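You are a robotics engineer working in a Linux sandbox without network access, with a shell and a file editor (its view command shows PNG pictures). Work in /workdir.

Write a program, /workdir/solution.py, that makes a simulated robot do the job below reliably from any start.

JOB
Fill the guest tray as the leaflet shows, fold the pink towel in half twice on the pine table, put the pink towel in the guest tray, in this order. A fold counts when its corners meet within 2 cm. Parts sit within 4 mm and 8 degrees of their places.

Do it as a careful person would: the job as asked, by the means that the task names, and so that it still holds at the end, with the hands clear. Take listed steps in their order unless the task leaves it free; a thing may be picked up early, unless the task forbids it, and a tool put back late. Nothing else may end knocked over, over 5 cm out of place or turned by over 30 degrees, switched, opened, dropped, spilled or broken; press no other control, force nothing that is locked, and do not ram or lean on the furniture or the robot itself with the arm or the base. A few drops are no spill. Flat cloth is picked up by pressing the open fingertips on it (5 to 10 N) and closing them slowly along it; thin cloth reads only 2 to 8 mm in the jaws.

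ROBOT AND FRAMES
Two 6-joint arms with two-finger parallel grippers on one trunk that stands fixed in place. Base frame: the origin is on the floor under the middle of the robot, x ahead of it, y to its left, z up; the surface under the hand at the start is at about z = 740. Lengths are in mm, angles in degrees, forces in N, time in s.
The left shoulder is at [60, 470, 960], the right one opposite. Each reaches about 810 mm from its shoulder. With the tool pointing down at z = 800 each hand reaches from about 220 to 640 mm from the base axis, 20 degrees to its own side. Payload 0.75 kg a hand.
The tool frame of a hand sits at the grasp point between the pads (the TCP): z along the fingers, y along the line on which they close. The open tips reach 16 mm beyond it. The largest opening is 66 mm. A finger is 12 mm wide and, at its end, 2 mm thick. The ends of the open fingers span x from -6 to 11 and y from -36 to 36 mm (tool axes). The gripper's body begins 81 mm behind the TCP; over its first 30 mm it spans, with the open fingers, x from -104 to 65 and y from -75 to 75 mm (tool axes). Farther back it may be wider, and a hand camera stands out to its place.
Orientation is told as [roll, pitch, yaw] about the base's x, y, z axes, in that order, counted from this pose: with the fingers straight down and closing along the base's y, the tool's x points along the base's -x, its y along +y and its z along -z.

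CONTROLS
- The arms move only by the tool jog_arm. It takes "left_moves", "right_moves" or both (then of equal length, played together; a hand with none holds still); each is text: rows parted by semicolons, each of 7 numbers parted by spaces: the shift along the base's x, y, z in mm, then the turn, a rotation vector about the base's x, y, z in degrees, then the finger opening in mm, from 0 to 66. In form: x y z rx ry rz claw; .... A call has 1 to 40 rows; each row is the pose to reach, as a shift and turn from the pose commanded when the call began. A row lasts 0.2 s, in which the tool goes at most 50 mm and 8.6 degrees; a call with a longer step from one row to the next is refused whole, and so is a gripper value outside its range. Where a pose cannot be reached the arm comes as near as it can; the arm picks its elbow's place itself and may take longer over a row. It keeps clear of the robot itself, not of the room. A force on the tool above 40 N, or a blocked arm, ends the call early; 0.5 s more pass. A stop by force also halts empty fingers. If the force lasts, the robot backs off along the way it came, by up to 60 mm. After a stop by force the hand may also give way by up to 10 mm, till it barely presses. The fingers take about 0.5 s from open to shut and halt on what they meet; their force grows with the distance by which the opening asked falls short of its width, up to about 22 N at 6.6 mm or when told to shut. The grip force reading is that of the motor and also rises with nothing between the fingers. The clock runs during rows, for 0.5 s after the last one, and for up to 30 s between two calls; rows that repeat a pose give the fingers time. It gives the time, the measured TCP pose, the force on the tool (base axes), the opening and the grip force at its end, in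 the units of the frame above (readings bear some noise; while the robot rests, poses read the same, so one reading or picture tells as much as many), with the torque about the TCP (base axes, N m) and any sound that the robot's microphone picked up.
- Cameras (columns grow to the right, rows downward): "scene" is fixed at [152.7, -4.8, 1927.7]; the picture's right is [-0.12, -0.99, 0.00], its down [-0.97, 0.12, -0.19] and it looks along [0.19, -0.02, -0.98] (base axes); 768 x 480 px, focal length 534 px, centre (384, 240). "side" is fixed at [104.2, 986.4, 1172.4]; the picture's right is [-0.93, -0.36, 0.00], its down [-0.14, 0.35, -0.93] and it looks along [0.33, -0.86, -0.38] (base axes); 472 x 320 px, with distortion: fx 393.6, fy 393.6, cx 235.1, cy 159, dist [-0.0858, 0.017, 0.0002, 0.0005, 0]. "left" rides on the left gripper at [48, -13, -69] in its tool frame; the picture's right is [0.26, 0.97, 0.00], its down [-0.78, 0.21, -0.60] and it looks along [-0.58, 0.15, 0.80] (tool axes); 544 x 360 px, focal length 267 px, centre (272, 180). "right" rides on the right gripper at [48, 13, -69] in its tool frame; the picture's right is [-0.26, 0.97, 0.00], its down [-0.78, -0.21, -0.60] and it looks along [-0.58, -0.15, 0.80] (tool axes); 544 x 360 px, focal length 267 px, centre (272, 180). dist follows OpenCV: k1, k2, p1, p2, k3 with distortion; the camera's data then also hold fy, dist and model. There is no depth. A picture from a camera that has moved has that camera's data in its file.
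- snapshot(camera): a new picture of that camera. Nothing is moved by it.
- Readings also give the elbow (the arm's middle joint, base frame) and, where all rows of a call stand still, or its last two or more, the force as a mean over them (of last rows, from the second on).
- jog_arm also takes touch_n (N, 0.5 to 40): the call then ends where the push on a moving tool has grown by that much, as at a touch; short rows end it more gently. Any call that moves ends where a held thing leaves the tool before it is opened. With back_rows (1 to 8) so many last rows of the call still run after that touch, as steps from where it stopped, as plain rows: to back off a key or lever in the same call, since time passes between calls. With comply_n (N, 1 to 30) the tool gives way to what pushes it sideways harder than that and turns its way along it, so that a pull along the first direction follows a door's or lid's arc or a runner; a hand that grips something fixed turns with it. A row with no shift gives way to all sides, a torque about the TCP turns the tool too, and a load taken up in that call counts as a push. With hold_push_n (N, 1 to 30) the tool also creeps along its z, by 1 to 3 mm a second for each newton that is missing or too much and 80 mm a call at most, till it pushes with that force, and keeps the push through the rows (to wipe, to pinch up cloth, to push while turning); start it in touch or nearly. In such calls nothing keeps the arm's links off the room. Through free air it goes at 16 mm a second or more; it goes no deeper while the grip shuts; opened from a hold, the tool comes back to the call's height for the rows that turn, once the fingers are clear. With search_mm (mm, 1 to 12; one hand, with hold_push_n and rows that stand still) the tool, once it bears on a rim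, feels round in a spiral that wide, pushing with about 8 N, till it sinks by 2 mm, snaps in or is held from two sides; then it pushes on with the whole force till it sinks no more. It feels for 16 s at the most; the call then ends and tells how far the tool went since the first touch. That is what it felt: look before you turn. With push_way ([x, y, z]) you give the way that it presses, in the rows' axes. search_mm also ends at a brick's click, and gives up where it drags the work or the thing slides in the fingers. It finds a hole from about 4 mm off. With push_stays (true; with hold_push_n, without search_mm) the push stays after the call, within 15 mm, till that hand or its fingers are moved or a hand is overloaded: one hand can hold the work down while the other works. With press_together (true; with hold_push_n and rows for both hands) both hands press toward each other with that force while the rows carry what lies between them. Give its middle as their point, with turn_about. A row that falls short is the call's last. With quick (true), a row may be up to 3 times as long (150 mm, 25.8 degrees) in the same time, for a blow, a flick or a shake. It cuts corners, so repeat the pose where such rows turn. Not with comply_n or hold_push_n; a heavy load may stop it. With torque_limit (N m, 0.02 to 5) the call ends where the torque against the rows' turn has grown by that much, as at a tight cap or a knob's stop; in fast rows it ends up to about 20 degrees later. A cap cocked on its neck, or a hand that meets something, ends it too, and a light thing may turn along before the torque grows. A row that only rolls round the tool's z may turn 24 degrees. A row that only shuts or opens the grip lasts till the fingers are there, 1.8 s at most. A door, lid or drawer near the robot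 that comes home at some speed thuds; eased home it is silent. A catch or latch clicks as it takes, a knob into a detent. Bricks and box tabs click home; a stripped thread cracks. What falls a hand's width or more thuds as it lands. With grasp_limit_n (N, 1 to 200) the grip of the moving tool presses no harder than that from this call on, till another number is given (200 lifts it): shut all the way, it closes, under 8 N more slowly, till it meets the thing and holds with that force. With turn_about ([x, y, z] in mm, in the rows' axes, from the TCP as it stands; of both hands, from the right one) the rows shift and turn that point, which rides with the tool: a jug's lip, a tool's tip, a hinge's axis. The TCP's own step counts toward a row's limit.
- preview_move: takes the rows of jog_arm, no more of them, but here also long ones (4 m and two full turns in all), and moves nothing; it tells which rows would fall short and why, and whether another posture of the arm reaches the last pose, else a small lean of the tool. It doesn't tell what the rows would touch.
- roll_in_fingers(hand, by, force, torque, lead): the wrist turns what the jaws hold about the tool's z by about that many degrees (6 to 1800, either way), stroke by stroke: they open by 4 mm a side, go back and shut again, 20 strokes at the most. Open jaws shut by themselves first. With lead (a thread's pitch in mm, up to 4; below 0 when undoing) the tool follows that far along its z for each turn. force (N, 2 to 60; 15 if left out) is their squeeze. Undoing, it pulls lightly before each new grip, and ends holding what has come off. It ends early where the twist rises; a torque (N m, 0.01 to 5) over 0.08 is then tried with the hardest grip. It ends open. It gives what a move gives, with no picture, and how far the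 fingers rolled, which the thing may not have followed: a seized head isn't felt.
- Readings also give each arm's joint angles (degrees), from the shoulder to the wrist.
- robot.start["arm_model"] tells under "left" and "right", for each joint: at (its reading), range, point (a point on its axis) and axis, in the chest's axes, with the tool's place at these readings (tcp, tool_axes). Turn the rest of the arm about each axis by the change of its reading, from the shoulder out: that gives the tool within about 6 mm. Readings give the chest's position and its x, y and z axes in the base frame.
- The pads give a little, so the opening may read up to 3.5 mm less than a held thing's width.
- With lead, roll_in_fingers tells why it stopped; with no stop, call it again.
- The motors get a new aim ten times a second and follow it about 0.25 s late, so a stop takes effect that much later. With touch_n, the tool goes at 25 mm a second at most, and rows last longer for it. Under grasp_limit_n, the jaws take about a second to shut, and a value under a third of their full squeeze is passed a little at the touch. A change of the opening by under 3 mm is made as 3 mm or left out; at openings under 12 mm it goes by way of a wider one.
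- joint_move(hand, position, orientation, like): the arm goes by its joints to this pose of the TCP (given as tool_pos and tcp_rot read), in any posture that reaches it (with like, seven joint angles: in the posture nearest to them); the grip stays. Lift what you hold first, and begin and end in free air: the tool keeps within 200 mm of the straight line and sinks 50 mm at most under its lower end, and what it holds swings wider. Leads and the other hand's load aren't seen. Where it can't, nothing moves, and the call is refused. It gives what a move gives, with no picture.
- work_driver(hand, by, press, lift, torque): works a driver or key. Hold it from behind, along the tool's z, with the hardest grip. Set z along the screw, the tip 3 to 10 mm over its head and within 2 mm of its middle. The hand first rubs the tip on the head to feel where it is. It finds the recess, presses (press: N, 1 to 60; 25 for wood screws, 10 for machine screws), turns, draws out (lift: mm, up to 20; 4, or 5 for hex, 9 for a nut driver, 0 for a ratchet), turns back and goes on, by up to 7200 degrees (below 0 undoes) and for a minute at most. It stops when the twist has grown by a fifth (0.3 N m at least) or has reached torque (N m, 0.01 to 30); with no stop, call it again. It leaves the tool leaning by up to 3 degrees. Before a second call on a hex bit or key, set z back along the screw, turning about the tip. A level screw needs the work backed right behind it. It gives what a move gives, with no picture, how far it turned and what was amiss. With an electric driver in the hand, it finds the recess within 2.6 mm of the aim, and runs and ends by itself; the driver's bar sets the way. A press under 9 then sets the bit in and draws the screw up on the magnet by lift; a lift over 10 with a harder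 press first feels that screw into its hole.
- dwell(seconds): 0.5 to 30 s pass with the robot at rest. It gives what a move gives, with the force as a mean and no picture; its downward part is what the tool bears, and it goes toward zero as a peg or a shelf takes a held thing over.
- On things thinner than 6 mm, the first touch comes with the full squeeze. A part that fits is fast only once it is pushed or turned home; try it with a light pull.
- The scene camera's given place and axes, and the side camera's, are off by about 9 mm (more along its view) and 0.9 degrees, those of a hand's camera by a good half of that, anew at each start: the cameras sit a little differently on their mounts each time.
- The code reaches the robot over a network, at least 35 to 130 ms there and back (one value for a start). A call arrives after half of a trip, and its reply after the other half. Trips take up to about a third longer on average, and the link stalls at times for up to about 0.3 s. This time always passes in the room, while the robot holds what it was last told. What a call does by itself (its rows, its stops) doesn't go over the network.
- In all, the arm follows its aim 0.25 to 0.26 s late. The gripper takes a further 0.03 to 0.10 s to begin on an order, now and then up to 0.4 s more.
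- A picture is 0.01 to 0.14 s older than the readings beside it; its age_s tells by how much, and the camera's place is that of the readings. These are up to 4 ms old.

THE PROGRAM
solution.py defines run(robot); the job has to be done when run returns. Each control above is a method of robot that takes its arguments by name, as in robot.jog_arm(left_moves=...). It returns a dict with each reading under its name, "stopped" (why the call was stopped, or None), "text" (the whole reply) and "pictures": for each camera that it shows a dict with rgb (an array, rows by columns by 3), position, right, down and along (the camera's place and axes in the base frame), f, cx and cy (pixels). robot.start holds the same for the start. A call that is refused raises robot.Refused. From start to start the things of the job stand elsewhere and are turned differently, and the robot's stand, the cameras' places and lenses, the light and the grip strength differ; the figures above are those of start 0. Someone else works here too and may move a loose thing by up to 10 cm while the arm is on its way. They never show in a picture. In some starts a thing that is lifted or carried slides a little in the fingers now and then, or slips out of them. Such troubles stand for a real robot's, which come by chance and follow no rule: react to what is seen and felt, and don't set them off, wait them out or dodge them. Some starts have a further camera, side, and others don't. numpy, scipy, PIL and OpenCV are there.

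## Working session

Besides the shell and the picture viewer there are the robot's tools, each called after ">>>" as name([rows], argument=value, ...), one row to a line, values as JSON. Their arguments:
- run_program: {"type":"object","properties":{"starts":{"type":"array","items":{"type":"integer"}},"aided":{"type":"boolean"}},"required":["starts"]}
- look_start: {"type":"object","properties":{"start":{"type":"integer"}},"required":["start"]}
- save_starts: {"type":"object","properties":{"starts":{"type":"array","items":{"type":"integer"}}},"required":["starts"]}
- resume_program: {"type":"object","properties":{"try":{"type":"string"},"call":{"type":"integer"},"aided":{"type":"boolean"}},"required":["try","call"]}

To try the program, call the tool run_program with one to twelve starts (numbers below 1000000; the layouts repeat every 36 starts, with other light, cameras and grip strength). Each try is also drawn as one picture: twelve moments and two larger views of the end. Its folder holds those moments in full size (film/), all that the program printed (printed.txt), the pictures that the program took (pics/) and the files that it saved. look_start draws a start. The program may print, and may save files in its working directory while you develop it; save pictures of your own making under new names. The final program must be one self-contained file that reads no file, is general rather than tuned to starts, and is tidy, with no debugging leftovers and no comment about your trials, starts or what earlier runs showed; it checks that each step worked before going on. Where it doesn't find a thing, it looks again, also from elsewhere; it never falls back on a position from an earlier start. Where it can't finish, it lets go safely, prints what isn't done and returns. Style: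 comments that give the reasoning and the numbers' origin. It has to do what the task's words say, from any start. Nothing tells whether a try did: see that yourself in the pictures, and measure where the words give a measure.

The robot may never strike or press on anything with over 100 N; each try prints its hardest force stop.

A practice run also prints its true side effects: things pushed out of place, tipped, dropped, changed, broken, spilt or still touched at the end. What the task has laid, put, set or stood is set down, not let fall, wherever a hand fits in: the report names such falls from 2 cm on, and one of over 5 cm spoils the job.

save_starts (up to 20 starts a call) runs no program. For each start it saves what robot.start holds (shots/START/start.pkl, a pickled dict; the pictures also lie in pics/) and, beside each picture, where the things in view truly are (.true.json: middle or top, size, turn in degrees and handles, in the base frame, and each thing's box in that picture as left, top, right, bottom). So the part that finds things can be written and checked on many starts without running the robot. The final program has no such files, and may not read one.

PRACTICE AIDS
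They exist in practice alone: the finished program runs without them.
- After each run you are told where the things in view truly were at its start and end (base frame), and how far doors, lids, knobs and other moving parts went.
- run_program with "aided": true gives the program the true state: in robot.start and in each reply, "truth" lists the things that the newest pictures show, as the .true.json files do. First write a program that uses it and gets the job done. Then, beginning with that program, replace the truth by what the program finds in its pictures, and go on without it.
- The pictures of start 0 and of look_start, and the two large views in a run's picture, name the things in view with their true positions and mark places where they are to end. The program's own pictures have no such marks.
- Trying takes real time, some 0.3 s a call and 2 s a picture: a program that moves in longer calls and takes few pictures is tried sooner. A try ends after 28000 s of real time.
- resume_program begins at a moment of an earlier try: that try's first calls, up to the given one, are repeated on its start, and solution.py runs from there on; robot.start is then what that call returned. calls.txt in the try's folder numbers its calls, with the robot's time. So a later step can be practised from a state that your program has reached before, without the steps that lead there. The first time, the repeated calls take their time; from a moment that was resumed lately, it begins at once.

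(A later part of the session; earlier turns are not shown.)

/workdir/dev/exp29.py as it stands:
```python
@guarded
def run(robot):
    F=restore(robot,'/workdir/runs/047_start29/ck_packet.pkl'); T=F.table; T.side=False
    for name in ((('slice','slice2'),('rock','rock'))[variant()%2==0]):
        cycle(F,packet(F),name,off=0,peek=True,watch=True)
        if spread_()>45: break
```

View /workdir/view/a.png

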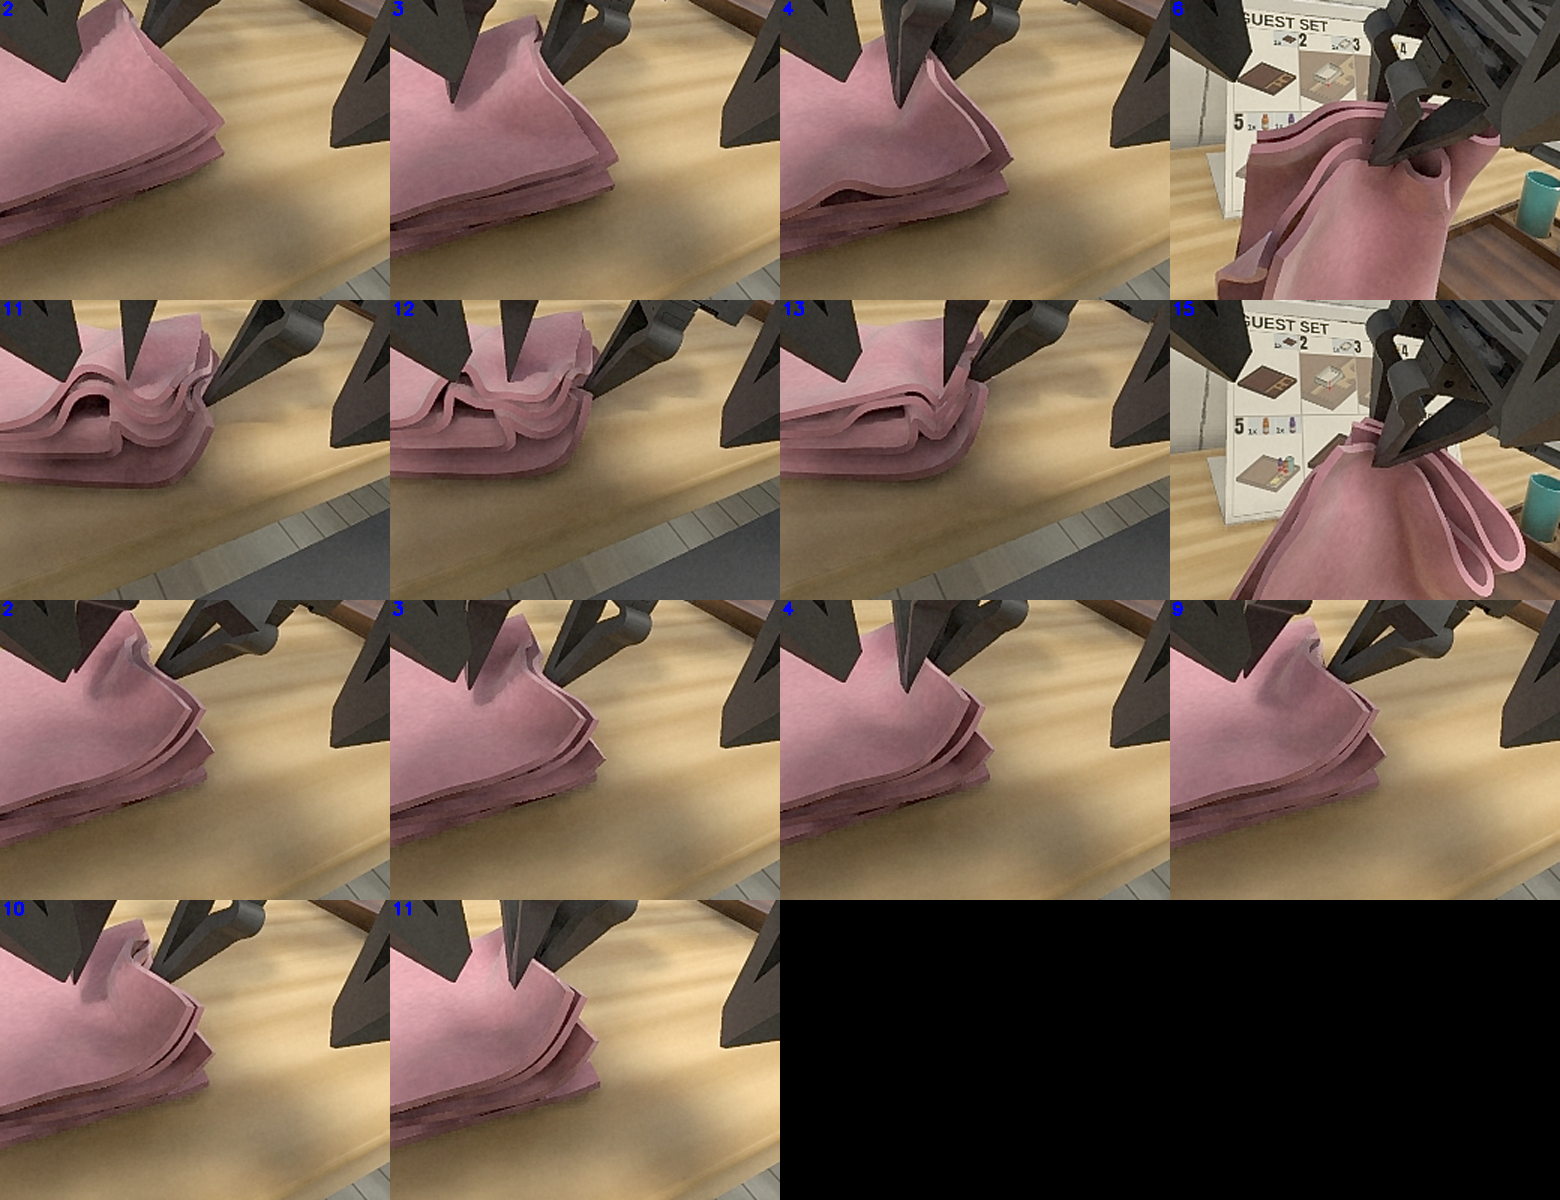

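```bash
cd /workdir; wc -l src/*.py dev/sc5.py dev/exp29.py; cat src/70_towel.py
```

```text
   353 src/10_motion.py
    74 src/20_shapes.py
   497 src/30_vision.py
   171 src/40_table.py
   409 src/50_parts.py
   138 src/60_cloth.py
   538 src/70_towel.py
    23 src/80_run.py
    68 dev/sc5.py
     6 dev/exp29.py
  2277 total


# --------------------------------------------------------------------------
# Spreading, folding and stowing the towel
# --------------------------------------------------------------------------

TIPS = np.array([2.5, 0.0, TIP])         # the middle between the fingertips, in tool axes
# The towel is strung out along this x, from where it hangs to where the left hand ends.
STRING_X, HANG_Y, STRING_END = 390.0, -10.0, 480.0
# How far inside a tip or an edge the inner finger pins the cloth. Less slips out.
STRIP_DEPTH, EDGE_DEPTH, TIP_DEPTH = 30.0, 38.0, 40.0
# How far along an edge from its corner one layer is held, and the strip and the
# packet. These are held near enough to their middle to hang straight.
BESIDE, ASIDE = 20.0, 55.0
# The pinch of the packet, row by row: how far inside the lowest layer's edge and how high the outer
# fingertip is, the added lean, and the opening. An edge clings to the tip that pushes it, and pushed along
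# the table it would crumple. So the tip goes the way of a page being turned, toward the waiting inner finger.
PAGE_TURN = ((-18, 0, 11, 66), (-5, -1, 9, 63), (6, 0, 9, 60), (9, 11, 5, 56), (14, 22, 0, 50), (21, 29, 0, 42),
             (28, 32, 0, 32), (33, 32, 0, 22), (37, 32, 0, 12), (39, 32, 0, 4), (39, 32, 0, 0), (39, 32, 0, 0))
PAGE_DEPTH, PAGE_HEIGHT = PAGE_TURN[-1][:2]


def tips(hand):
    return hand.place + hand.axes @ TIPS


def over(spot, axes, height, opening=0.0):
    """The pose with the fingertips round a spot, the lower one so high over the table."""
    lowest = (np.vstack([finger_section(side, opening, 0) for side in (-1, 1)]) @ axes[2]).min()
    return at_height(spot - axes @ TIPS, TABLE_Z + height - lowest), axes


def leant(axes, inward, lean):
    """These tool axes, with the fingers pointing so much more inward."""
    return rot_vec(lean * np.cross(inward, UP)) @ axes


def page_turn(edge, inward, axes, floor):
    """The poses of PAGE_TURN at an edge that lies so high over the table."""
    poses = []
    for depth, height, lean, opening in PAGE_TURN:
        tool = leant(axes, inward, lean)
        middle = edge + (depth + abs(tool[:, 1] @ inward) * opening / 2) * inward
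        poses.append((*over(middle, tool, floor + height, opening), opening))
    return poses


class Stance:
    """Where a hand holds cloth, with the jaws closing along `inward`. The fingers
    point that way by one of the `leans`, the first if possible. With flip = -1
    the cloth has been turned over, so that the fingers have changed sides."""

    def __init__(self, spot, inward, leans, flip=1, opening=0.0, height=0.0):
        self.spot, self.inward, self.leans, self.flip = spot, inward, leans, flip
        self.opening, self.height = opening, height

    def axes(self, way, tilt, lean):
        return leant(tool_axes(heading(self.inward) + 90 * way * self.flip, tilt), self.inward, lean)


class Folder:
    """The towel begins as a heap, in which no corner can be told. But the lowest
    point of a hanging cloth is a corner, and the lowest point when it hangs by
    a corner is the opposite one. From those two it is spread, then folded."""

    def __init__(self, table):
        self.table, self.rig, self.world = table, table.rig, table.world
        self.folds = 0                       # 3 once it has been laid in the tray
        self.centre = None                   # of the towel, as last seen lying
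        self.rounds = self.mishaps = 0       # the latter counts failed rounds in a row

    @property
    def home(self):
        """Where the near right corner is to lie: within both hands' reach, and clear of the tray."""
        return np.array([320.0, max(-8, self.table.tray.corners()[:, 1].max() + 80), TABLE_Z])

    # ---- holding cloth

    def strain(self, hand, stance, axes, heights):
        pose = over(stance.spot, axes, stance.height, stance.opening)
        # The robot keeps its hands off its own platform, which ends at x = 250.
        if not (hand.can_reach(*pose) and hand.can_reach(*raised(pose, 40))) or (pose[0] - 60 * axes[:, 2])[0] < 256:
            return np.inf
        if self.table.clearance(gripper_points(hand, stance.opening), raised(pose, 1), heights) < 0:
            return np.inf
        q = hand.joints(*pose) - hand.zero
        return 0.03 * abs(q[5]) + 0.5 * np.maximum([abs(q[5]) - 145, 50 - q[2], 25 - q[4], abs(q[3]) - 80], 0).sum()

    def choose(self, hand, *stances):
        """The cheapest tool axes for one hold through these stances, and their cost. A tilt
        about the closing line gains reach; it is the same in all, or the cloth would be wrung."""
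        heights, best = self.table.heights(heap=0), (np.inf, None)
        for tilt, way in sorted(itertools.product(range(-44, 45, 4), (1, -1)), key=lambda pair: abs(pair[0])):
            cost, chosen = abs(tilt), []
            for stance in stances:
                if cost < best[0]:
                    options = [(abs(lean - stance.leans[0]), stance.axes(way, tilt, lean)) for lean in stance.leans]
                    more, axes = min(((more + self.strain(hand, stance, axes, heights), axes) for more, axes in options),
                                     key=lambda pair: pair[0])
                    cost, chosen = cost + more, chosen + [axes]
            if cost < best[0]:
                best = (cost, chosen)
        return best

    def plan(self, hand, *stances):
        cost, chosen = self.choose(hand, *stances)
        if cost == np.inf:
            raise Failed("the towel lies out of the %s hand's reach" % hand.name)
        log('  plan',hand.name,'cost %.0f'%cost,[(round(np.degrees(np.arcsin(a[:,2]@s.inward))),np.int32(hand.joints(*over(s.spot,a,0))).tolist()) for a,s in zip(chosen,stances)])
        return chosen

    def pinch(self, holds, depth, opening, force=7.0):
        """The inner finger pins the cloth so deep inside an edge, while the outer one
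        sweeps over the table and lifts the edge against it. Each hand's hold is
        the edge, the way inward, and the tool's axes."""
        rig = self.rig
        rows = {hand: [(*over(edge + (depth - abs(axes[:, 1] @ inward) * width / 2) * inward, axes, 1, width), width)
                       for width in np.linspace(opening, 0, 9)] for hand, (edge, inward, axes) in holds.items()}
        self.table.travel({hand: (*raised(poses[0], 45), poses[0][2]) for hand, poses in rows.items()}, 20)
        for hand, poses in rows.items():
            rig.approach(hand, raised(poses[0], 3))
        # Five rows give the push time to find the table, whose height is known to 3 mm.
        rig.play({hand: poses[:1] * 4 + poses + poses[-1:] for hand, poses in rows.items()}, False,
                 hold_push_n=force, push_way=[0, 0, -1])
        rig.expect({})
        if any(hand.opening for hand in rows):
            rig.grip({hand: 0 for hand in rows}, 3)
        log('  closed',[(h.width,round((tips(h)-e)@u),round(tips(h)[2]-740)) for h,(e,u,s) in holds.items()])
        for hand in rows:
            rig.jump(hand, *raised(hand.pose(), 30))
        self.check(*rows)

    def check(self, *hands):
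        """One layer reads 2.2 mm or more in the jaws."""
        if self.rig.stopped:
            raise Failed(self.rig.stopped)
        for hand in hands:
            if hand.width < 1.0:
                raise Failed("the %s hand has lost the towel" % hand.name)

    def haul(self, paths, step=28.0):
        self.rig.move(paths, step, free=False)
        self.check(*paths)
        self.rig.expect({hand: path[-1] for hand, path in paths.items()})

    def release(self, outward):
        """The pinch in reverse: the inner finger stays, and the cloth unrolls after the outer one."""
        self.rig.play({hand: [(at_height(hand.place + way * opening / 2, hand.place[2] + abs(hand.axes[2, 1]) * opening / 2),
                               hand.axes, opening) for opening in (11, 22, 33, 44)] for hand, way in outward.items()}, False)
        # On its way out, the inner finger brushes down a flap that has stayed upright.
        self.rig.move({hand: [(hand.place + 22 * way + 2 * UP, hand.axes), (hand.place + 30 * way + 60 * UP, hand.axes)]
                       for hand, way in outward.items()}, 15, free=False)

    def inspect(self, goals):
        """Measure each hand's corner from close by, with the wrist as it will be at work."""
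        self.table.travel({hand: (*self.table.look_pose(hand, corner.place + 30 * corner.inward, axes, 190), OPEN)
                           for hand, (corner, axes) in goals.items()}, 20)
        for hand, (corner, _) in goals.items():
            view = self.world.look(hand.name)
            was=corner.place
            corner.fit(view, 20)
            n=corner.fit(view, 8)
            log('  inspect',hand.name,n,corner.place-was,cerr(corner))
            if n < (1 if self.mishaps else 2):
                raise Failed("a corner of the towel is not where it was")

    # ---- spreading

    def take_tip(self, hand, shape, ways):
        """Pinch the outline's farthest point in the first of these ways that the hand
        can reach. Returns whether there was one."""
        for way in ways:
            tip, inward = shape.tip(toward(way))
            cost, chosen = self.choose(hand, Stance(tip + 10 * inward, inward, (5, 10, 15, 20), opening=56))
            if cost < np.inf:
                log('  take',hand.name,tip,heading(inward),'cost %.0f'%cost)
                self.pinch({hand: (tip, inward, chosen[0])}, TIP_DEPTH, 56)
                return True
        return False

    def take_ridge(self, hand, shape):
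        """Press both fingers on the cloth, well inside its outline, and shut them evenly.
        A sweep from the edge would drag the tray along. Returns whether a place was in reach."""
        inside = CELL * ndimage.distance_transform_edt(self.table.towel & (self.table.heights(heap=0, margin=20) < TABLE_Z + BOARD_Z))
        for least, turn in itertools.product((0.9, 0.5), 50 * self.rounds + np.arange(0, 180, 45)):
            spots = GROUND[inside > least * inside.max()]
            for spot in spots[np.argsort(np.linalg.norm(spots - hand.shoulder, axis=1))[:1]]:
                cost, chosen = self.choose(hand, Stance(spot, toward(turn), (0,), opening=OPEN, height=BOARD_Z + 2))
                if cost < np.inf:
                    log('  ridge',spot,turn)
                    pose = over(spot, chosen[0], HEAP_HEIGHT, OPEN)
                    self.table.travel({hand: (*pose, OPEN)}, 20)
                    # The push finds the cloth at 16 mm/s or more, which takes up to 20 rows.
                    self.rig.play({hand: [(*pose, opening) for opening in [OPEN] * 21 + [*np.linspace(OPEN, 0, 12)]]}, False,
                                  hold_push_n=8, push_way=[0, 0, -1])
                    self.rig.jump(hand, *raised(hand.pose(), 30))
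                    self.check(hand)
                    return True
        return False

    def fetch(self, shape):
        """What lies on the tray, or out of the left hand's reach, the right one brings to the middle of the table."""
        right = self.rig.right
        if not (not self.on_tray(shape) and self.take_tip(right, shape, range(90, 450, 45))
                or self.take_ridge(right, shape) or self.take_tip(right, shape, range(90, 450, 45))):
            raise Failed("the towel lies out of reach")
        # It is lifted clear of the bottles before it goes sideways.
        self.haul({right: [raised(right.pose(), 200), over(right.place, tool_axes(right.bearing(right.place), 25), 480)]})
        self.put_down(right, np.array([STRING_X, 110, TABLE_Z]))

    def on_tray(self, shape):
        inside = (shape.outline - self.table.tray.place) @ self.table.tray.pose()[1]
        return (np.abs(inside[:, :2]) < TRAY_HALF - 20).all(1).any()

    def put_down(self, hand, spot):
        axes = tool_axes(hand.bearing(spot), 30)
        self.rig.move({hand: [over(spot, axes, height) for height in (max(tips(hand)[2] - TABLE_Z, 50), 50)]}, 28, free=False)
        self.rig.grip({hand: 40}, 2)
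        self.rig.move({hand: [raised(hand.pose(), 70)]}, 20)

    def string_out(self):
        """Let the towel hang from the left hand, and lay it down as a rope along y."""
        left = self.rig.left
        top, end = np.array([STRING_X, HANG_Y, TABLE_Z + DIAGONAL + 35]), np.array([STRING_X, STRING_END, TABLE_Z + 25])
        hanging, upright = tool_axes(left.bearing(top), 20), tool_axes(0)
        self.haul({left: [raised(left.pose(), 150), (top, hanging)]}, 35)
        self.rig.robot.dwell(seconds=1)
        self.haul({left: [(top - 25 * UP, hanging), (top + 330 * LEFT - 400 * UP, upright), (end, upright)]})

    def take_diagonal(self, shape):
        """Get two opposite corners into the hands. Returns how much cloth is between them."""
        left, right = self.rig.hands
        # After a failed round it lies along y. Taken by its ends again, it would keep the same tangle.
        first = 180 + (35, -20, 0, 20, -35)[self.rounds % 5] if self.rounds else 125
        if self.on_tray(shape) or not self.take_tip(left, shape, first + np.arange(0, 360, 30)):
            self.fetch(shape)
            raise Failed("the towel had to be fetched")
        for _ in range(4):
            self.string_out()
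            shape = Shape(self.world.look("scene"))
            length = norm((shape.tip(-LEFT)[0] - tips(left))[:2])
            show(self.table,'strung %.0f'%length)
            if length > DIAGONAL - TIP_DEPTH - 25:
                if not self.take_tip(right, shape, [-90]):
                    break
                return length - TIP_DEPTH
            self.release({left: LEFT})
            if not self.take_tip(left, shape, [-90]):
                break
        raise Failed("no two opposite corners of the towel were found")

    def pair(self, axes, x, height, span):
        """A pose for each hand, so far apart along y, over the towel's place."""
        middle = self.home[1] + LENGTH / 2
        return {hand: over(np.array([x, middle + hand.side * span / 2, 0]), axes[hand], height) for hand in self.rig.hands}

    def haul_pair(self, axes, *legs):
        poses = [self.pair(axes, *leg) for leg in legs]
        self.haul({hand: [pose[hand] for pose in poses] for hand in self.rig.hands})

    def swing_pair(self, axes, *rows):
        poses = [self.pair(axes, *row) for row in rows]
        self.rig.play({hand: [pose[hand] for pose in poses] for hand in self.rig.hands}, False, quick=True)
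        self.check(*self.rig.hands)

    def lay_out(self, axes, span, *legs):
        """Let the towel hang between the hands, just clear of the table, then sweep it away from the
        robot and go on through these (x, height). At 325 mm/s the lower edge trails; slowly, it tucks under."""
< truncated lines 281-291 >
...nds
        axes = {left: tool_axes(0, 5), right: tool_axes(0, 20)}
        for slack in (90, 200):
            # Slack and a shake let both triangles drop; taut, they would stay rolled up.
            self.haul_pair(axes, (420, 250, span - 110), (410, 380 + slack / 3, span - slack))
            self.swing_pair(axes, *((410 + x, 380 + slack / 3 + z, span - slack) for x, z in ([(60, -40)] * 2 + [(-50, 30)] * 2) * 2 + [(0, 0)]))
            self.lay_out(axes, span - 10, (515, 80), (530, 35))
            shape = Shape(self.world.look("scene"))
            apexes = {hand: shape.tip(toward(180 - 35 * hand.side))[0] for hand in rig.hands}
            show(self.table,'triangle')
            for hand in shape.uppermost(apexes):
                edges = np.array([at_height(tips(other), TABLE_Z) - apexes[hand] for other in (self.partner(hand), hand)])
                apex = Corner(apexes[hand], unit(edges), LAYER)
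                ok=shape.has(apex,20)
                log('  apex',hand.name,np.int32(np.linalg.norm(edges, axis=1)),ok,round(apex.gap),cerr(apex))
                if ok and (np.abs(np.linalg.norm(edges, axis=1) - [LENGTH - 45, WIDTH - 50]) < [60, 100]).all():
                    return apex, hand
        raise Failed("the towel has not opened")

    def partner(self, hand):
        return self.rig.right if hand is self.rig.left else self.rig.left

    def spread(self, shape):
        """Get a long edge into the hands, and lay the towel out by it."""
        apex, taker = self.lay_triangles(self.take_diagonal(shape))
        keeper = self.partner(taker)
        edge, inward = apex.beside(0, BESIDE + 2)
        end = Stance(self.home + [200, LENGTH / 2 + taker.side * (LENGTH / 2 - 21), 0], level([-1, -taker.side, 0]), (6, 12, 0), -1, height=25)
        taking, laying = self.plan(taker, Stance(edge + 10 * inward, inward, (4, 8, 12), opening=56), end)
        self.haul({taker: [over(tips(taker), taker.axes, 12)]})
        self.release({taker: taker.side * LEFT})
        self.pinch({taker: (edge, inward, taking)}, TIP_DEPTH, 56)
        self.lay_out({taker: laying, keeper: keeper.axes}, LENGTH - 60, (510, 70), (520, 25))
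        self.release({taker: -end.inward, keeper: keeper.side * LEFT})

    # ---- folding

    def home_corners(self):
        """The two near corners as they are meant to lie."""
        return {self.rig.right: Corner(self.home, [LEFT, AHEAD], LAYER),
                self.rig.left: Corner(self.home + LENGTH * LEFT, [AHEAD, -LEFT], LAYER)}

    @staticmethod
    def near_edge(hand, corner):
        """Where a hand holds the near edge beside its corner, and the way into the cloth there."""
        return corner.beside(0 if hand.side < 0 else 1, BESIDE)

    def landing(self, hand, corner):
        """Where a hand lets go of a corner, so that it falls on this one."""
        edge, inward = self.near_edge(hand, corner)
        return Stance(edge + 31 * inward - 5 * LEFT, inward, (-15, -10), height=16)

    def first_stances(self, hand, corner):
        edge, inward = self.near_edge(hand, corner)
        return Stance(edge + 14 * inward, inward, (5, 9), opening=48), self.landing(hand, self.home_corners()[hand])

    def first_fold(self, held):
        """Pick the towel up by the corners of a long edge, lay half of it down, and bring
        those corners back onto the other two. That makes a strip along y."""
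        rig = self.rig
        plans = {hand: self.plan(hand, *self.first_stances(hand, corner)) for hand, corner in held.items()}
        seen = {hand: corner.place for hand, corner in held.items()}
        self.inspect({hand: (corner, plans[hand][0]) for hand, corner in held.items()})
        self.pinch({hand: (*self.near_edge(hand, corner), plans[hand][0]) for hand, corner in held.items()}, EDGE_DEPTH, 48)
        axes, span = {hand: plans[hand][1] for hand in rig.hands}, norm(tips(rig.left) - tips(rig.right)) - 10
        for _ in range(3):
            self.lay_out(axes, span, (495, 100))
            shape, lower = Shape(self.world.look("scene")), self.home_corners()
            ok=[shape.has(corner, 45) or shape.hides(corner) for corner in lower.values()]
            show(self.table,'half %s %s'%(ok,[(c.place,round(c.gap),cerr(c)) for c in lower.values()]))
            if all(ok) and self.long_edge(lower):
                break
        else:
            raise Failed("the towel does not hang flat")
        for hand in rig.hands:    # the scene camera errs here as it did at the corners now held
            lower[hand].place = lower[hand].place + held[hand].place - seen[hand]
        # The hands stop short, where the lower corners still show, since those may have been dragged.
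        self.haul({hand: [over(self.landing(hand, corner).spot + short * AHEAD, axes[hand], height)
                          for short, height in ((90, 92), (60, 66), (35, 38))] for hand, corner in lower.items()}, 20)
        for hand, corner in lower.items():
            was=corner.place
            n=corner.fit(self.world.look(hand.name), 16, (44, 80) if hand is rig.left else (80, 44))
            log('  hover',hand.name,n,corner.place-was,cerr(corner))
        ends = {hand: self.landing(hand, corner) for hand, corner in lower.items()}
        self.haul({hand: [over(end.spot, axes[hand], end.height + more) for more in (10, 0)] for hand, end in ends.items()}, 12)
        log('  landed',[(np.round(h.place-over(e.spot,axes[h],e.height)[0],1).tolist(),h.width) for h,e in ends.items()]); show(self.table,'landed')
        self.release({hand: -end.inward for hand, end in ends.items()})

    def turn_over(self, hand, goal):
        """Swing the held end of the strip through an arch, a little lower than half the strip is long."""
        start, path = tips(hand), []
        for t in np.linspace(0, 1, 15)[1:]:
            done = (1 - np.cos(np.pi * t)) / 4 + t / 2
            path.append(over(start + done * (goal[0] + goal[1] @ TIPS - start), hand.between(hand.pose(), goal, done)[1],
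                             150 * np.sin(np.pi * t) + 20 + 16 * t))
        self.rig.play({hand: path}, False)
        self.check(hand)

    def second_fold(self, corners):
        """The left end goes onto the right one. Only the left hand reaches both."""
        left = self.rig.left

        def stances():
            (edge, inward), (target, back) = corners[3].beside(0, ASIDE), corners[0].beside(1, ASIDE)
            return (Stance(edge + 10 * inward, inward, (14,), opening=44),
                    Stance(target + 22 * back, back, (15, 10, 5, 0, -5, -10), -1, height=18))

        taking, laying = self.plan(left, *stances())
        self.inspect({left: (corners[0], laying)})
        self.inspect({left: (corners[3], taking)})
        source, target = stances()
        taking, laying = self.plan(left, source, target)
        self.pinch({left: (*corners[3].beside(0, ASIDE), taking)}, STRIP_DEPTH, 44, 5)
        show(self.table,'pinched')
        self.turn_over(left, over(target.spot, laying, 0))
        self.haul({left: [over(target.spot, laying, 18)]}, 8)
        log('  landed',left.place-over(target.spot,laying,18)[0],left.width)
        self.release({left: -target.inward})

    def turn_up(self, hand, edge, inward, axes):
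        """Get all four layers of the packet's open end between the fingers."""
        rig, first = self.rig, page_turn(edge, inward, axes, 0)[0]
        self.table.travel({hand: (*raised(first, 45), OPEN)}, 20)
        rig.approach(hand, raised(first, 3))
        # The tip has to meet the lowest layer, 6 mm thick, so the table is felt first.
        rig.play({hand: [first] * 5}, False, hold_push_n=3, push_way=[0, 0, -1])
        poses = page_turn(edge, inward, axes, hand.place[2] - first[0][2])
        rig.jump(hand, *raised(poses[0], 20))
        rig.approach(hand, raised(poses[0], 1))
        rig.play({hand: poses[1:]}, False)
        log('  closed',[(hand.width,round((tips(hand)-edge)@inward),round(tips(hand)[2]-740))],'floor %.1f'%(poses[0][0][2]-first[0][2]))
        self.check(hand)
        if hand.width < 7.0:                 # each layer reads about 2 mm
            self.turn_down(hand, poses, inward)
            raise Failed("a layer of the towel has slipped out")

    def turn_down(self, hand, poses, inward):
        """Go back through these poses of the page turn, till the end lies, and draw the hand off."""
        self.rig.play({hand: poses[:3:-1]}, False)
        self.rig.move({hand: [(hand.place - back * inward + up * UP, hand.axes) for back, up in ((18, 6), (30, 60))]}, 12, free=False)

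    def stow(self, corner):
        """Take the packet by its open end, which locks the corners together, and lay it along the bay."""
        right, tray = self.rig.right, self.table.tray

        def stances():
            edge, inward = corner.beside(1, ASIDE)
            spot = tray.place + tray.pose()[1] @ (TOWEL_BAY[0] + [PAGE_DEPTH - LENGTH / 4, WIDTH / 4 + 2 - ASIDE, 0])
            return (Stance(edge + PAGE_DEPTH * inward, inward, (15,), height=PAGE_HEIGHT), Stance(edge + 25 * inward, inward, (22,), opening=OPEN),
                    Stance(spot, level(tray.pose()[1][:, 0]), (15, 10, 5), height=PAGE_HEIGHT))

        self.inspect({right: (corner, self.plan(right, *stances())[0])})
        # From aslant, the lowest layer's edge shows under the others.
        self.inspect({right: (corner, leant(self.plan(right, *stances())[0], stances()[0].inward, 30))})
        self.table.follow(self.world.look("scene"), tray)
        taking, _, laying = self.plan(right, *stances())
        (edge, inward), spot, ahead = corner.beside(1, ASIDE), stances()[2].spot, stances()[2].inward
        self.turn_up(right, edge + 5 * self.mishaps * inward, inward, taking)
        show(self.table,'scooped')
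        start, upright = tips(right), rot_z(heading(inward) - heading(ahead)) @ laying
        self.haul({right: [over(start + 30 * inward, upright, 120), over(start + 100 * inward, upright, 245)]}, 20)
        self.haul({right: [over(spot + 165 * ahead, laying, 250)]}, 22)
        self.rig.robot.dwell(seconds=1)
        show(self.table,'hanging'); film(self.table,'side')
        low = POCKET_Z + PAGE_HEIGHT
        self.rig.play({right: [over(spot + along * ahead, laying, low + height)
                               for along, height in ((120, 163), (75, 118), (45, 83), (25, 58))]}, False, quick=True)
        self.haul({right: [over(spot + along * ahead, laying, low + height) for along, height in ((5, 20), (0, 0))]}, 20)
        show(self.table,'laid')
        self.turn_down(right, page_turn(spot - PAGE_DEPTH * ahead, ahead, laying, POCKET_Z + 1), ahead)
        self.table.travel({right:(*self.table.look_pose(right,spot-43*ahead+30*np.cross(UP,ahead),tool_axes(-35,15),170),OPEN)},20); film(self.table,'right')

    # ---- judging, and the next step

    @staticmethod
    def long_edge(corners):
        one, other = corners.values()
        return bool(one and other) and abs(norm(one.place - other.place) - LENGTH) < 28

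    @staticmethod
    def measures(shape, corners, length, width):
        """Whether the towel lies as a rectangle of this size along y and x, with all four corners."""
        if None in corners:
            return False
        sides = [norm(corners[k].place - corners[k - 1].place) for k in range(4)]
        log('  sides',np.int32(sides),'area %.2f'%(shape.area/length/width))
        return (max(abs(sides[0] - length), abs(sides[2] - length) - 15, abs(sides[1] - width), abs(sides[3] - width)) < 22
                and 0.93 < shape.area / (length * width) < 1.2)

    def is_stowed(self, shape):
        inside = (shape.outline - self.table.tray.place) @ self.table.tray.pose()[1] - TOWEL_BAY[0]
        return (np.abs(inside[:, :2]) < TOWEL_BAY[1] + 12).all() and 0.9 < shape.area / (LENGTH * WIDTH / 4) < 1.4

    def step(self, shape):
        """Do what comes next for the towel as it lies."""
        left, right = self.rig.hands
        corners = shape.corners(LAYER * 2 ** min(self.folds, 2))
        show(self.table,'STEP folds %d area %.2f %s'%(self.folds,shape.area/LENGTH/WIDTH,[c and round(c.gap) for c in corners]))
        if self.mishaps > 2:                 # as it lies, it is no use trying again
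            corners = [None] * 4
        if self.folds == 2 and self.measures(shape, corners, LENGTH / 2 + 8, WIDTH / 2 + 8):
            checkpoint('fold2_%d'%self.rounds,self)
            self.stow(corners[0])
            self.folds = 3
            return
        if self.folds == 1 and self.measures(shape, corners, LENGTH, WIDTH / 2 + 4):
            checkpoint('fold1_%d'%self.rounds,self)
            self.second_fold(corners)
            self.folds = 2
            return
        self.folds = 0
        near = {right: corners[0], left: corners[3]}
        if (shape.area > 0.7 * LENGTH * WIDTH and self.long_edge(near)
                and all(self.choose(hand, *self.first_stances(hand, corner))[0] < np.inf for hand, corner in near.items())):
            checkpoint('flat_%d'%self.rounds,self)
            self.first_fold(near)
            self.folds = 1
            return
        self.spread(shape)

    def recover(self):
        """After a mishap: lay down what is still held."""
        for hand in self.rig.hands:
            if hand.opening == 0 and hand.width < 1.0:
                self.rig.grip({hand: 40})
                self.rig.move({hand: [raised(hand.pose(), 50)]}, 20)
        holding = [hand for hand in self.rig.hands if hand.opening == 0]
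        for hand in holding:
            high = tips(hand)[2] > TABLE_Z + 70
            if high:
                self.put_down(hand, np.array([STRING_X + 30, 150 + 130 * hand.side, TABLE_Z]))
            else:
                self.rig.move({hand: [over(tips(hand), hand.axes, 8)]}, 10, free=False)
                self.release({hand: level(self.centre - tips(hand)) * -1})

    def find(self):
        """The towel's shape as the scene camera shows it, or else a hand's."""
        view = self.table.overview()
        self.table.follow(view, self.table.tray)
        for view in itertools.chain([view], self.table.tour()):
            with contextlib.suppress(Failed):
                return Shape(view)
        raise Failed("the towel is not to be seen")

    def work(self):
        trouble = "it does not come to lie as it should"
        for self.rounds in range(30):
            shape = self.find()
            self.centre = shape.outline.mean(0)
            if self.folds == 3 and self.is_stowed(shape):
                return
            try:
                self.step(shape)
                self.mishaps = 0
            except Failed as failure:
                trouble, self.mishaps = str(failure), (self.mishaps + 1) % 4
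                log('FAILED',trouble)
                with contextlib.suppress(Failed):
                    self.recover()
        raise Failed("the towel is not %s: %s" % ("folded" if self.folds < 2 else "in the tray", trouble))
```

```bash
cd /workdir; cat src/60_cloth.py; cat dev/sc5.py dev/exp29.py
```

```text
# --------------------------------------------------------------------------
# The towel in pictures
# --------------------------------------------------------------------------

LENGTH, WIDTH, LAYER = 432.0, 272.0, 6.0     # of the towel, measured lying flat
DIAGONAL = np.hypot(LENGTH, WIDTH)
AHEAD, LEFT = np.eye(3)[:2]


def level(v):
    return unit(np.asarray(v) * [1, 1, 0])


class Corner:
    """A corner of cloth that lies so thick, and the ways that its two edges run."""

    def __init__(self, place, edges, thickness):
        self.place, self.edges, self.thickness = place, np.array(edges), thickness

    @property
    def inward(self):
        return unit(self.edges.sum(0))

    def beside(self, edge, distance):
        """The point so far along one of its edges, and the way into the cloth there."""
        along, other = self.edges[edge], self.edges[1 - edge]
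        return self.place + distance * along, unit(other - along * (along @ other))

    def edge_offsets(self, view, points, outward, reach):
        """How far outside each point the pink ends, and whether that is clear to see."""
        line = np.arange(-reach - 6, reach + 6.1, 0.5)
        # An edge shows its foot to an eye outside it, and else its top.
        height = 1 if (view.pose()[0] - self.place) @ outward > 0 else self.thickness
        uv = view.project(points[:, None] + line[:, None] * outward + height * UP)
        pink = sample(view.likeness("pink"), uv)
        # The thin shadow along an edge is as dark as the robot, but not as wide.
        thin = 5 if view.hand else 2
        robot = grown(~grown(~grown(view.likeness("robot"), 1), thin), thin)
        bare = (1 - pink) * (sample(np.float32(robot), uv) < 0.5)
        pink, bare = (ndimage.uniform_filter1d(v * view.within(uv, 0), 10) for v in (pink, bare))
        fall = pink[:, :-10] * bare[:, 10:]
        weight = np.maximum(fall - 0.7 * fall.max(1, keepdims=True), 1e-9)
        return weight @ line[5:-5] / weight.sum(1), fall.max(1) > 0.4

    def fit(self, view, reach, lengths=(90, 90)):
        """Fit a line to so much of each edge, and move to where they cross. A curled
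        tip is thus taken as if it lay flat. Returns how many edges were found."""
        lines, count = [], 0
        for edge, other, length in zip(self.edges, self.edges[::-1], lengths):
            outward = unit(edge * (edge @ other) - other)
            along = np.arange(10, length + 1, 2.0)
            offsets, found = self.edge_offsets(view, self.place + along[:, None] * edge, outward, reach)
            terms, line = np.stack([np.ones(len(along)), along], 1), np.zeros(2)
            if found.sum() >= 8:
                line[0] = np.median(offsets[found])
                for noise in (6, 4, 2, 1.5, 1.5):
                    weights = found / (1 + ((offsets - terms @ line) / noise) ** 2)
                    # A short piece tells little of the slope, so that is drawn toward the old one.
                    line = np.linalg.solve(terms.T @ (weights[:, None] * terms) + np.diag([0, 400]), terms.T @ (weights * offsets))
                good = (found & (np.abs(offsets - terms @ line) < 2.5)).sum() >= max(8, 0.6 * found.sum())
                line, count = line * good, count + good
            lines.append((self.place + line[0] * outward, unit(edge + line[1] * outward)))
        (a, u), (b, v) = lines
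        self.place, self.edges = a + u * np.cross(b - a, v)[2] / np.cross(u, v)[2], np.array([u, v])
        return count


class Shape:
    """The towel's outline in a picture of the scene camera, as points on the table."""

    def __init__(self, view):
        self.view = view
        pink = np.uint8(cv2.resize(view.likeness("pink"), None, fx=3, fy=3) > 0.5)
        pink = cv2.morphologyEx(pink, cv2.MORPH_OPEN, np.ones((7, 7)))
        outlines = [view.hit((contour[:, 0] - 1) / 3, TABLE_Z + LAYER / 2) * [1, 1, 0] + TABLE_Z * UP
                    for contour in cv2.findContours(pink, cv2.RETR_EXTERNAL, cv2.CHAIN_APPROX_NONE)[0]]
        areas = [cv2.contourArea(np.float32(points[:, :2])) * (150 < points[:, 0].mean() < 950) for points in outlines]
        if max(areas, default=0) < 4000:
            raise Failed("the towel is not to be seen")
        self.outline, self.area = outlines[np.argmax(areas)], max(areas)

    def tip(self, way):
        """The outline's farthest point in a direction, and the way into the cloth from there."""
        reach = self.outline @ way
        k = reach.argmax()
        points = np.roll(self.outline, -k, axis=0)
        beyond = np.nonzero(np.linalg.norm(points - points[0], axis=1) > 45)[0]
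        chord = level(points[beyond[0]] - points[beyond[-1]])
        inward = np.cross(UP, chord)
        inward *= -np.sign(inward @ way)
        near = np.vstack([points[:beyond[0]], points[beyond[-1]:]])
        depth = near @ inward
        return near[depth < depth.min() + 3].mean(0), inward

    def seam(self, start, way):
        """How plainly the edge of one layer on another runs on from here, about that way."""
        shade, plainest = np.log(self.view.planes[1]), 0.0
        for turn in range(-20, 21, 2):
            line = start + 1.5 * LAYER * UP + np.arange(16, 86, 2)[:, None, None] * (rot_z(turn) @ way)
            profile = np.median(sample(shade, self.view.project(line + np.arange(-12, 13)[:, None] * (rot_z(turn + 90) @ way))), axis=0)
            plainest = max(plainest, np.abs(profile[4:-4] - (profile[:-8] + profile[8:]) / 2).max())
        return plainest

    def uppermost(self, apexes):
        """Of two overlapping triangles, the upper one's edge runs on from the notch
        between their apexes. Returns the keys of those that may be on top."""
        ends = np.array(list(apexes.values()))
        i, j = sorted(np.linalg.norm(self.outline - end, axis=1).argmin() for end in ends)
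        arc = self.outline[i:j + 1] if j - i < len(self.outline) / 2 else np.vstack([self.outline[j:], self.outline[:i]])
        depths = np.abs(np.cross(arc - ends[0], unit(ends[1] - ends[0]))[:, 2])
        if not 100 < norm(ends[1] - ends[0]) < 300 or depths.max() < 10:
            return list(apexes)
        notch = arc[depths.argmax()]
        log('  seams',[round(1000*self.seam(notch, unit(notch - a))) for a in apexes.values()])
        return [max(apexes, key=lambda key: self.seam(notch, unit(notch - apexes[key])))]

    def has(self, corner, reach=30):
        """Fit a corner that is known to within `reach`, and tell whether the cloth fills it."""
        corner.fit(self.view, reach)
        fitted = corner.fit(self.view, 12) == 2 and abs(corner.edges[0] @ corner.edges[1]) < 0.4
        # Blur and curl round a corner off by up to 10 mm; a dog-ear takes more.
        corner.gap = np.linalg.norm(self.outline - corner.place, axis=1).min()
        return fitted and np.linalg.norm(self.outline - corner.place, axis=1).min() < 13

    def hides(self, corner):
        """Whether an arm is in the way of seeing this corner."""
        around = corner.place + np.array([15 * toward(angle) for angle in range(0, 360, 30)])
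        return sample(self.view.likeness("robot"), self.view.project(around)).mean() > 0.25

    def corners(self, thickness):
        """The corners of the rectangle round it, each fitted to its own edges: near right,
        far right, far left and near left. One that the cloth does not fill is None."""
        box = cv2.boxPoints(cv2.minAreaRect(np.float32(self.outline[:, :2])))
        box = np.array([at_height(p, TABLE_Z) for p in sorted(box, key=lambda p: heading(p - box.mean(0)))])
        corners = [Corner(box[k], [unit(box[j] - box[k]) for j in (k - 1, (k + 1) % 4)], thickness) for k in range(4)]
        return [corner if self.has(corner) else None for corner in corners]
i_=lambda v:np.int32(np.round(v)).tolist()
ORDER=[]
def stack():
    c=corners_()
    if not ORDER: ORDER.extend(np.argsort(c[:,2]))
    c=c[ORDER]; return '%s %s max %.0f'%(i_(c[0]-[0,0,740]),i_(c[1:]-c[0]),np.linalg.norm((c[:,None]-c)[...,:2],axis=2).max())
def spread_(): c=corners_(); return np.linalg.norm((c[:,None]-c)[...,:2],axis=2).max()
def packet(F):
    c=Shape(F.table.overview()).corners(24)[0]
    if c is None:
        p=corners_(); c=Corner(at_height([p[:,0].min()-3,p[:,1].min()-3],740),[LEFT,AHEAD],24)
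    return c
def variant(): return int(os.getcwd().split('/')[-1].split('_')[0])
# rows: e, h, opening, lateral (toward the crease), extra tilt
VAR=dict(
 slice=dict(lean=20,low=(10,30,0),rows=[(11,10,60,30,0),(13,20,54,30,0),(17,27,48,30,0),(24,30,44,30,0),(26,26,44,22,0),(27,21,44,14,0),(27,16,44,6,0),(27,13,44,0,0),(29,13,34,0,0),(31,15,24,0,0),(33,17,14,0,0),(34,18,5,0,0),(34,18,0,0,0),(34,18,0,0,0)],
    back=[(33,20,10),(30,22,22),(25,22,36),(16,20,48),(8,12,56)]),
 slice2=dict(lean=20,low=(10,-20,0),rows=[(11,10,60,-20,0),(13,20,54,-20,0),(17,27,48,-20,0),(22,28,44,-20,0),(24,24,44,-5,0),(25,20,44,10,0),(26,17,44,25,0),(26,14,44,12,0),(26,12,44,0,0),(28,13,34,0,0),(31,15,24,0,0),(33,17,14,0,0),(34,18,5,0,0),(34,18,0,0,0),(34,18,0,0,0)],
    back=[(33,20,10),(30,22,22),(25,22,36),(16,20,48),(8,12,56)]),
 rock=dict(lean=22,low=(10,0,34),rows=[(11,10,60,0,34),(13,20,54,0,34),(17,27,48,0,30),(20,28,46,0,22),(22,28,44,0,14),(24,27,42,0,7),(26,26,38,0,0),(29,26,28,0,0),(31,26,16,0,0),(33,26,5,0,0),(33,26,0,0,0),(33,26,0,0,0)],
    back=[(32,27,10),(29,28,22),(24,27,36),(16,22,48),(8,12,56)]),
)
def cycle(F,c,name,aside=55,off=None,watch=False,peek=False):
    T,rig=F.table,F.rig; H,L=rig.right,rig.left; V=VAR[name]; lean=V['lean']; rows=V['rows']; E,Hh=rows[-1][:2]
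    def st():
        edge,inward=c.beside(1,aside); edge=edge+8*inward
        return edge,inward,Stance(edge+E*inward,inward,(lean,),height=Hh),Stance(edge+16*inward,inward,(lean,),opening=OPEN)
    F.mishaps=1; F.inspect({H:(c,F.plan(H,*st()[2:])[0])}); F.mishaps=0
    edge,inward=st()[:2]; a=F.plan(H,*st()[2:])[0]; s0=stack()
    d=(corners_()[ORDER[0]]-edge)@inward-3
    if off is not None: edge=edge+(d+off)*inward; d=-off
    log('TRIAL',name,aside,'rim at %.0f'%d,'turn %.0f'%(heading(inward)-90),s0)
    def P(edge,rows,dz):
        out=[]
        for e,h,w,*m in rows:
            x,t=m or (0,0); b=rot_vec(-t*a[:,1]*np.sign(a[:,1]@inward))@a
            out.append((*over(edge+x*np.cross(inward,UP)+(e+abs(b[:,1]@inward)*w/2)*inward,b,h+dz,w),w))
        return out
    push,x,t=V['low']; low=P(edge,[(e,1,66,x,t) for e in [-20]*5+[-13,-6,0,push/2,push,push]],0)
    T.travel({H:(*raised(low[0],45),66),**({L:(*T.look_pose(L,c.place+25*inward+15*UP,tool_axes(-42,27),210),OPEN)} if watch else {})},20); rig.approach(H,raised(low[0],3))
    rig.play({H:low},False,hold_push_n=3,push_way=[0,0,-1]); dz=H.place[2]-low[-1][0][2]+1
    def where():
        s=np.sign(H.axes[:,1]@inward); p=tips(H)-s*H.axes[:,1]*H.width/2-edge
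        return 'e %.0f h %.1f w %.1f'%(p@inward,p[2]-dz,H.width)
    log('  pushed',where(),'dz %.1f'%dz)
    k=0
    if watch:
        for n in (4,len(rows)-6): rig.play({H:P(edge,rows[k:n],dz)},False); film(T,'left'); log('  ',rows[n-1],where(),stack()); k=n
    rig.play({H:P(edge,rows[k:],dz)},False); film(T,'left' if watch else 'right'); log('  closed',where(),stack())
    start=tips(H); spot=at_height(edge+E*inward,740)
    F.haul({H:[over(start+25*inward,a,90)]},20); film(T,'right'); w1=H.width; log('  lifted',w1,stack())
    c1=corners_()[ORDER]; caught=c1[:,2].min()>762
    if caught:
        b=rot_z(90-heading(inward))@a; a,inward=b,LEFT; spot=np.array([F.home[0]+aside,F.home[1]+6+E,740])
        if peek:
            rig.move({L:[raised(L.pose(),120),(np.array([250,330,1050.]),L.axes)]})
            F.haul({H:[over(start+100*inward,a,245),over(spot+[60,-60,0],rot_z(-110)@a,255)]},22)
            rig.move({L:[T.look_pose(L,tips(H),tool_axes(-50,45),230)]}); film(T,'left'); log('  peek',H.width,i_(tips(H)),stack())
            rig.play({H:[raised(H.pose(),z) for z in ([25]*2+[-15]*2)*3+[0]]},False,quick=True); rig.robot.dwell(seconds=2); log('  shaken',H.width)
            rig.move({L:[(np.array([250,400,1050.]),L.axes)]}); F.haul({H:[over(spot+165*inward,a,250)]},22)
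        else: F.haul({H:[over(start+100*inward,a,245),over(spot+[30,-60,0],rot_z(-70)@a,255),over(spot+165*inward,a,250)]},22)
        rig.robot.dwell(seconds=1); film(T,'scene'); log('  hang',H.width,stack())
        rig.play({H:[over(spot+x*inward,a,z+33) for x,z in ((120,163),(75,118),(45,83),(25,58))]},False,quick=True)
    F.haul({H:[over(spot+x*inward,a,z+Hh+dz) for x,z in ((5,20),(0,0))]},20); log('  laid',H.width)
    rig.play({H:P(spot-E*inward,V['back'],dz)},False)
    rig.move({H:[(H.place-18*inward+6*UP,H.axes),(H.place-30*inward+60*UP,H.axes)]},12,free=False)
    p=at_height(spot-E*inward-aside*rot_z(-90)@inward,752)
    T.travel({H:(*T.look_pose(H,p+15*(AHEAD+LEFT),tool_axes(55,0),170),OPEN)},20); film(T,'right'); log('  end','caught' if caught else 'MISSED',stack())
@guarded
def run(robot):
    F=restore(robot,'/workdir/runs/047_start29/ck_packet.pkl'); T=F.table; T.side=False
    for name in ((('slice','slice2'),('rock','rock'))[variant()%2==0]):
        cycle(F,packet(F),name,off=0,peek=True,watch=True)
        if spread_()>45: break
```

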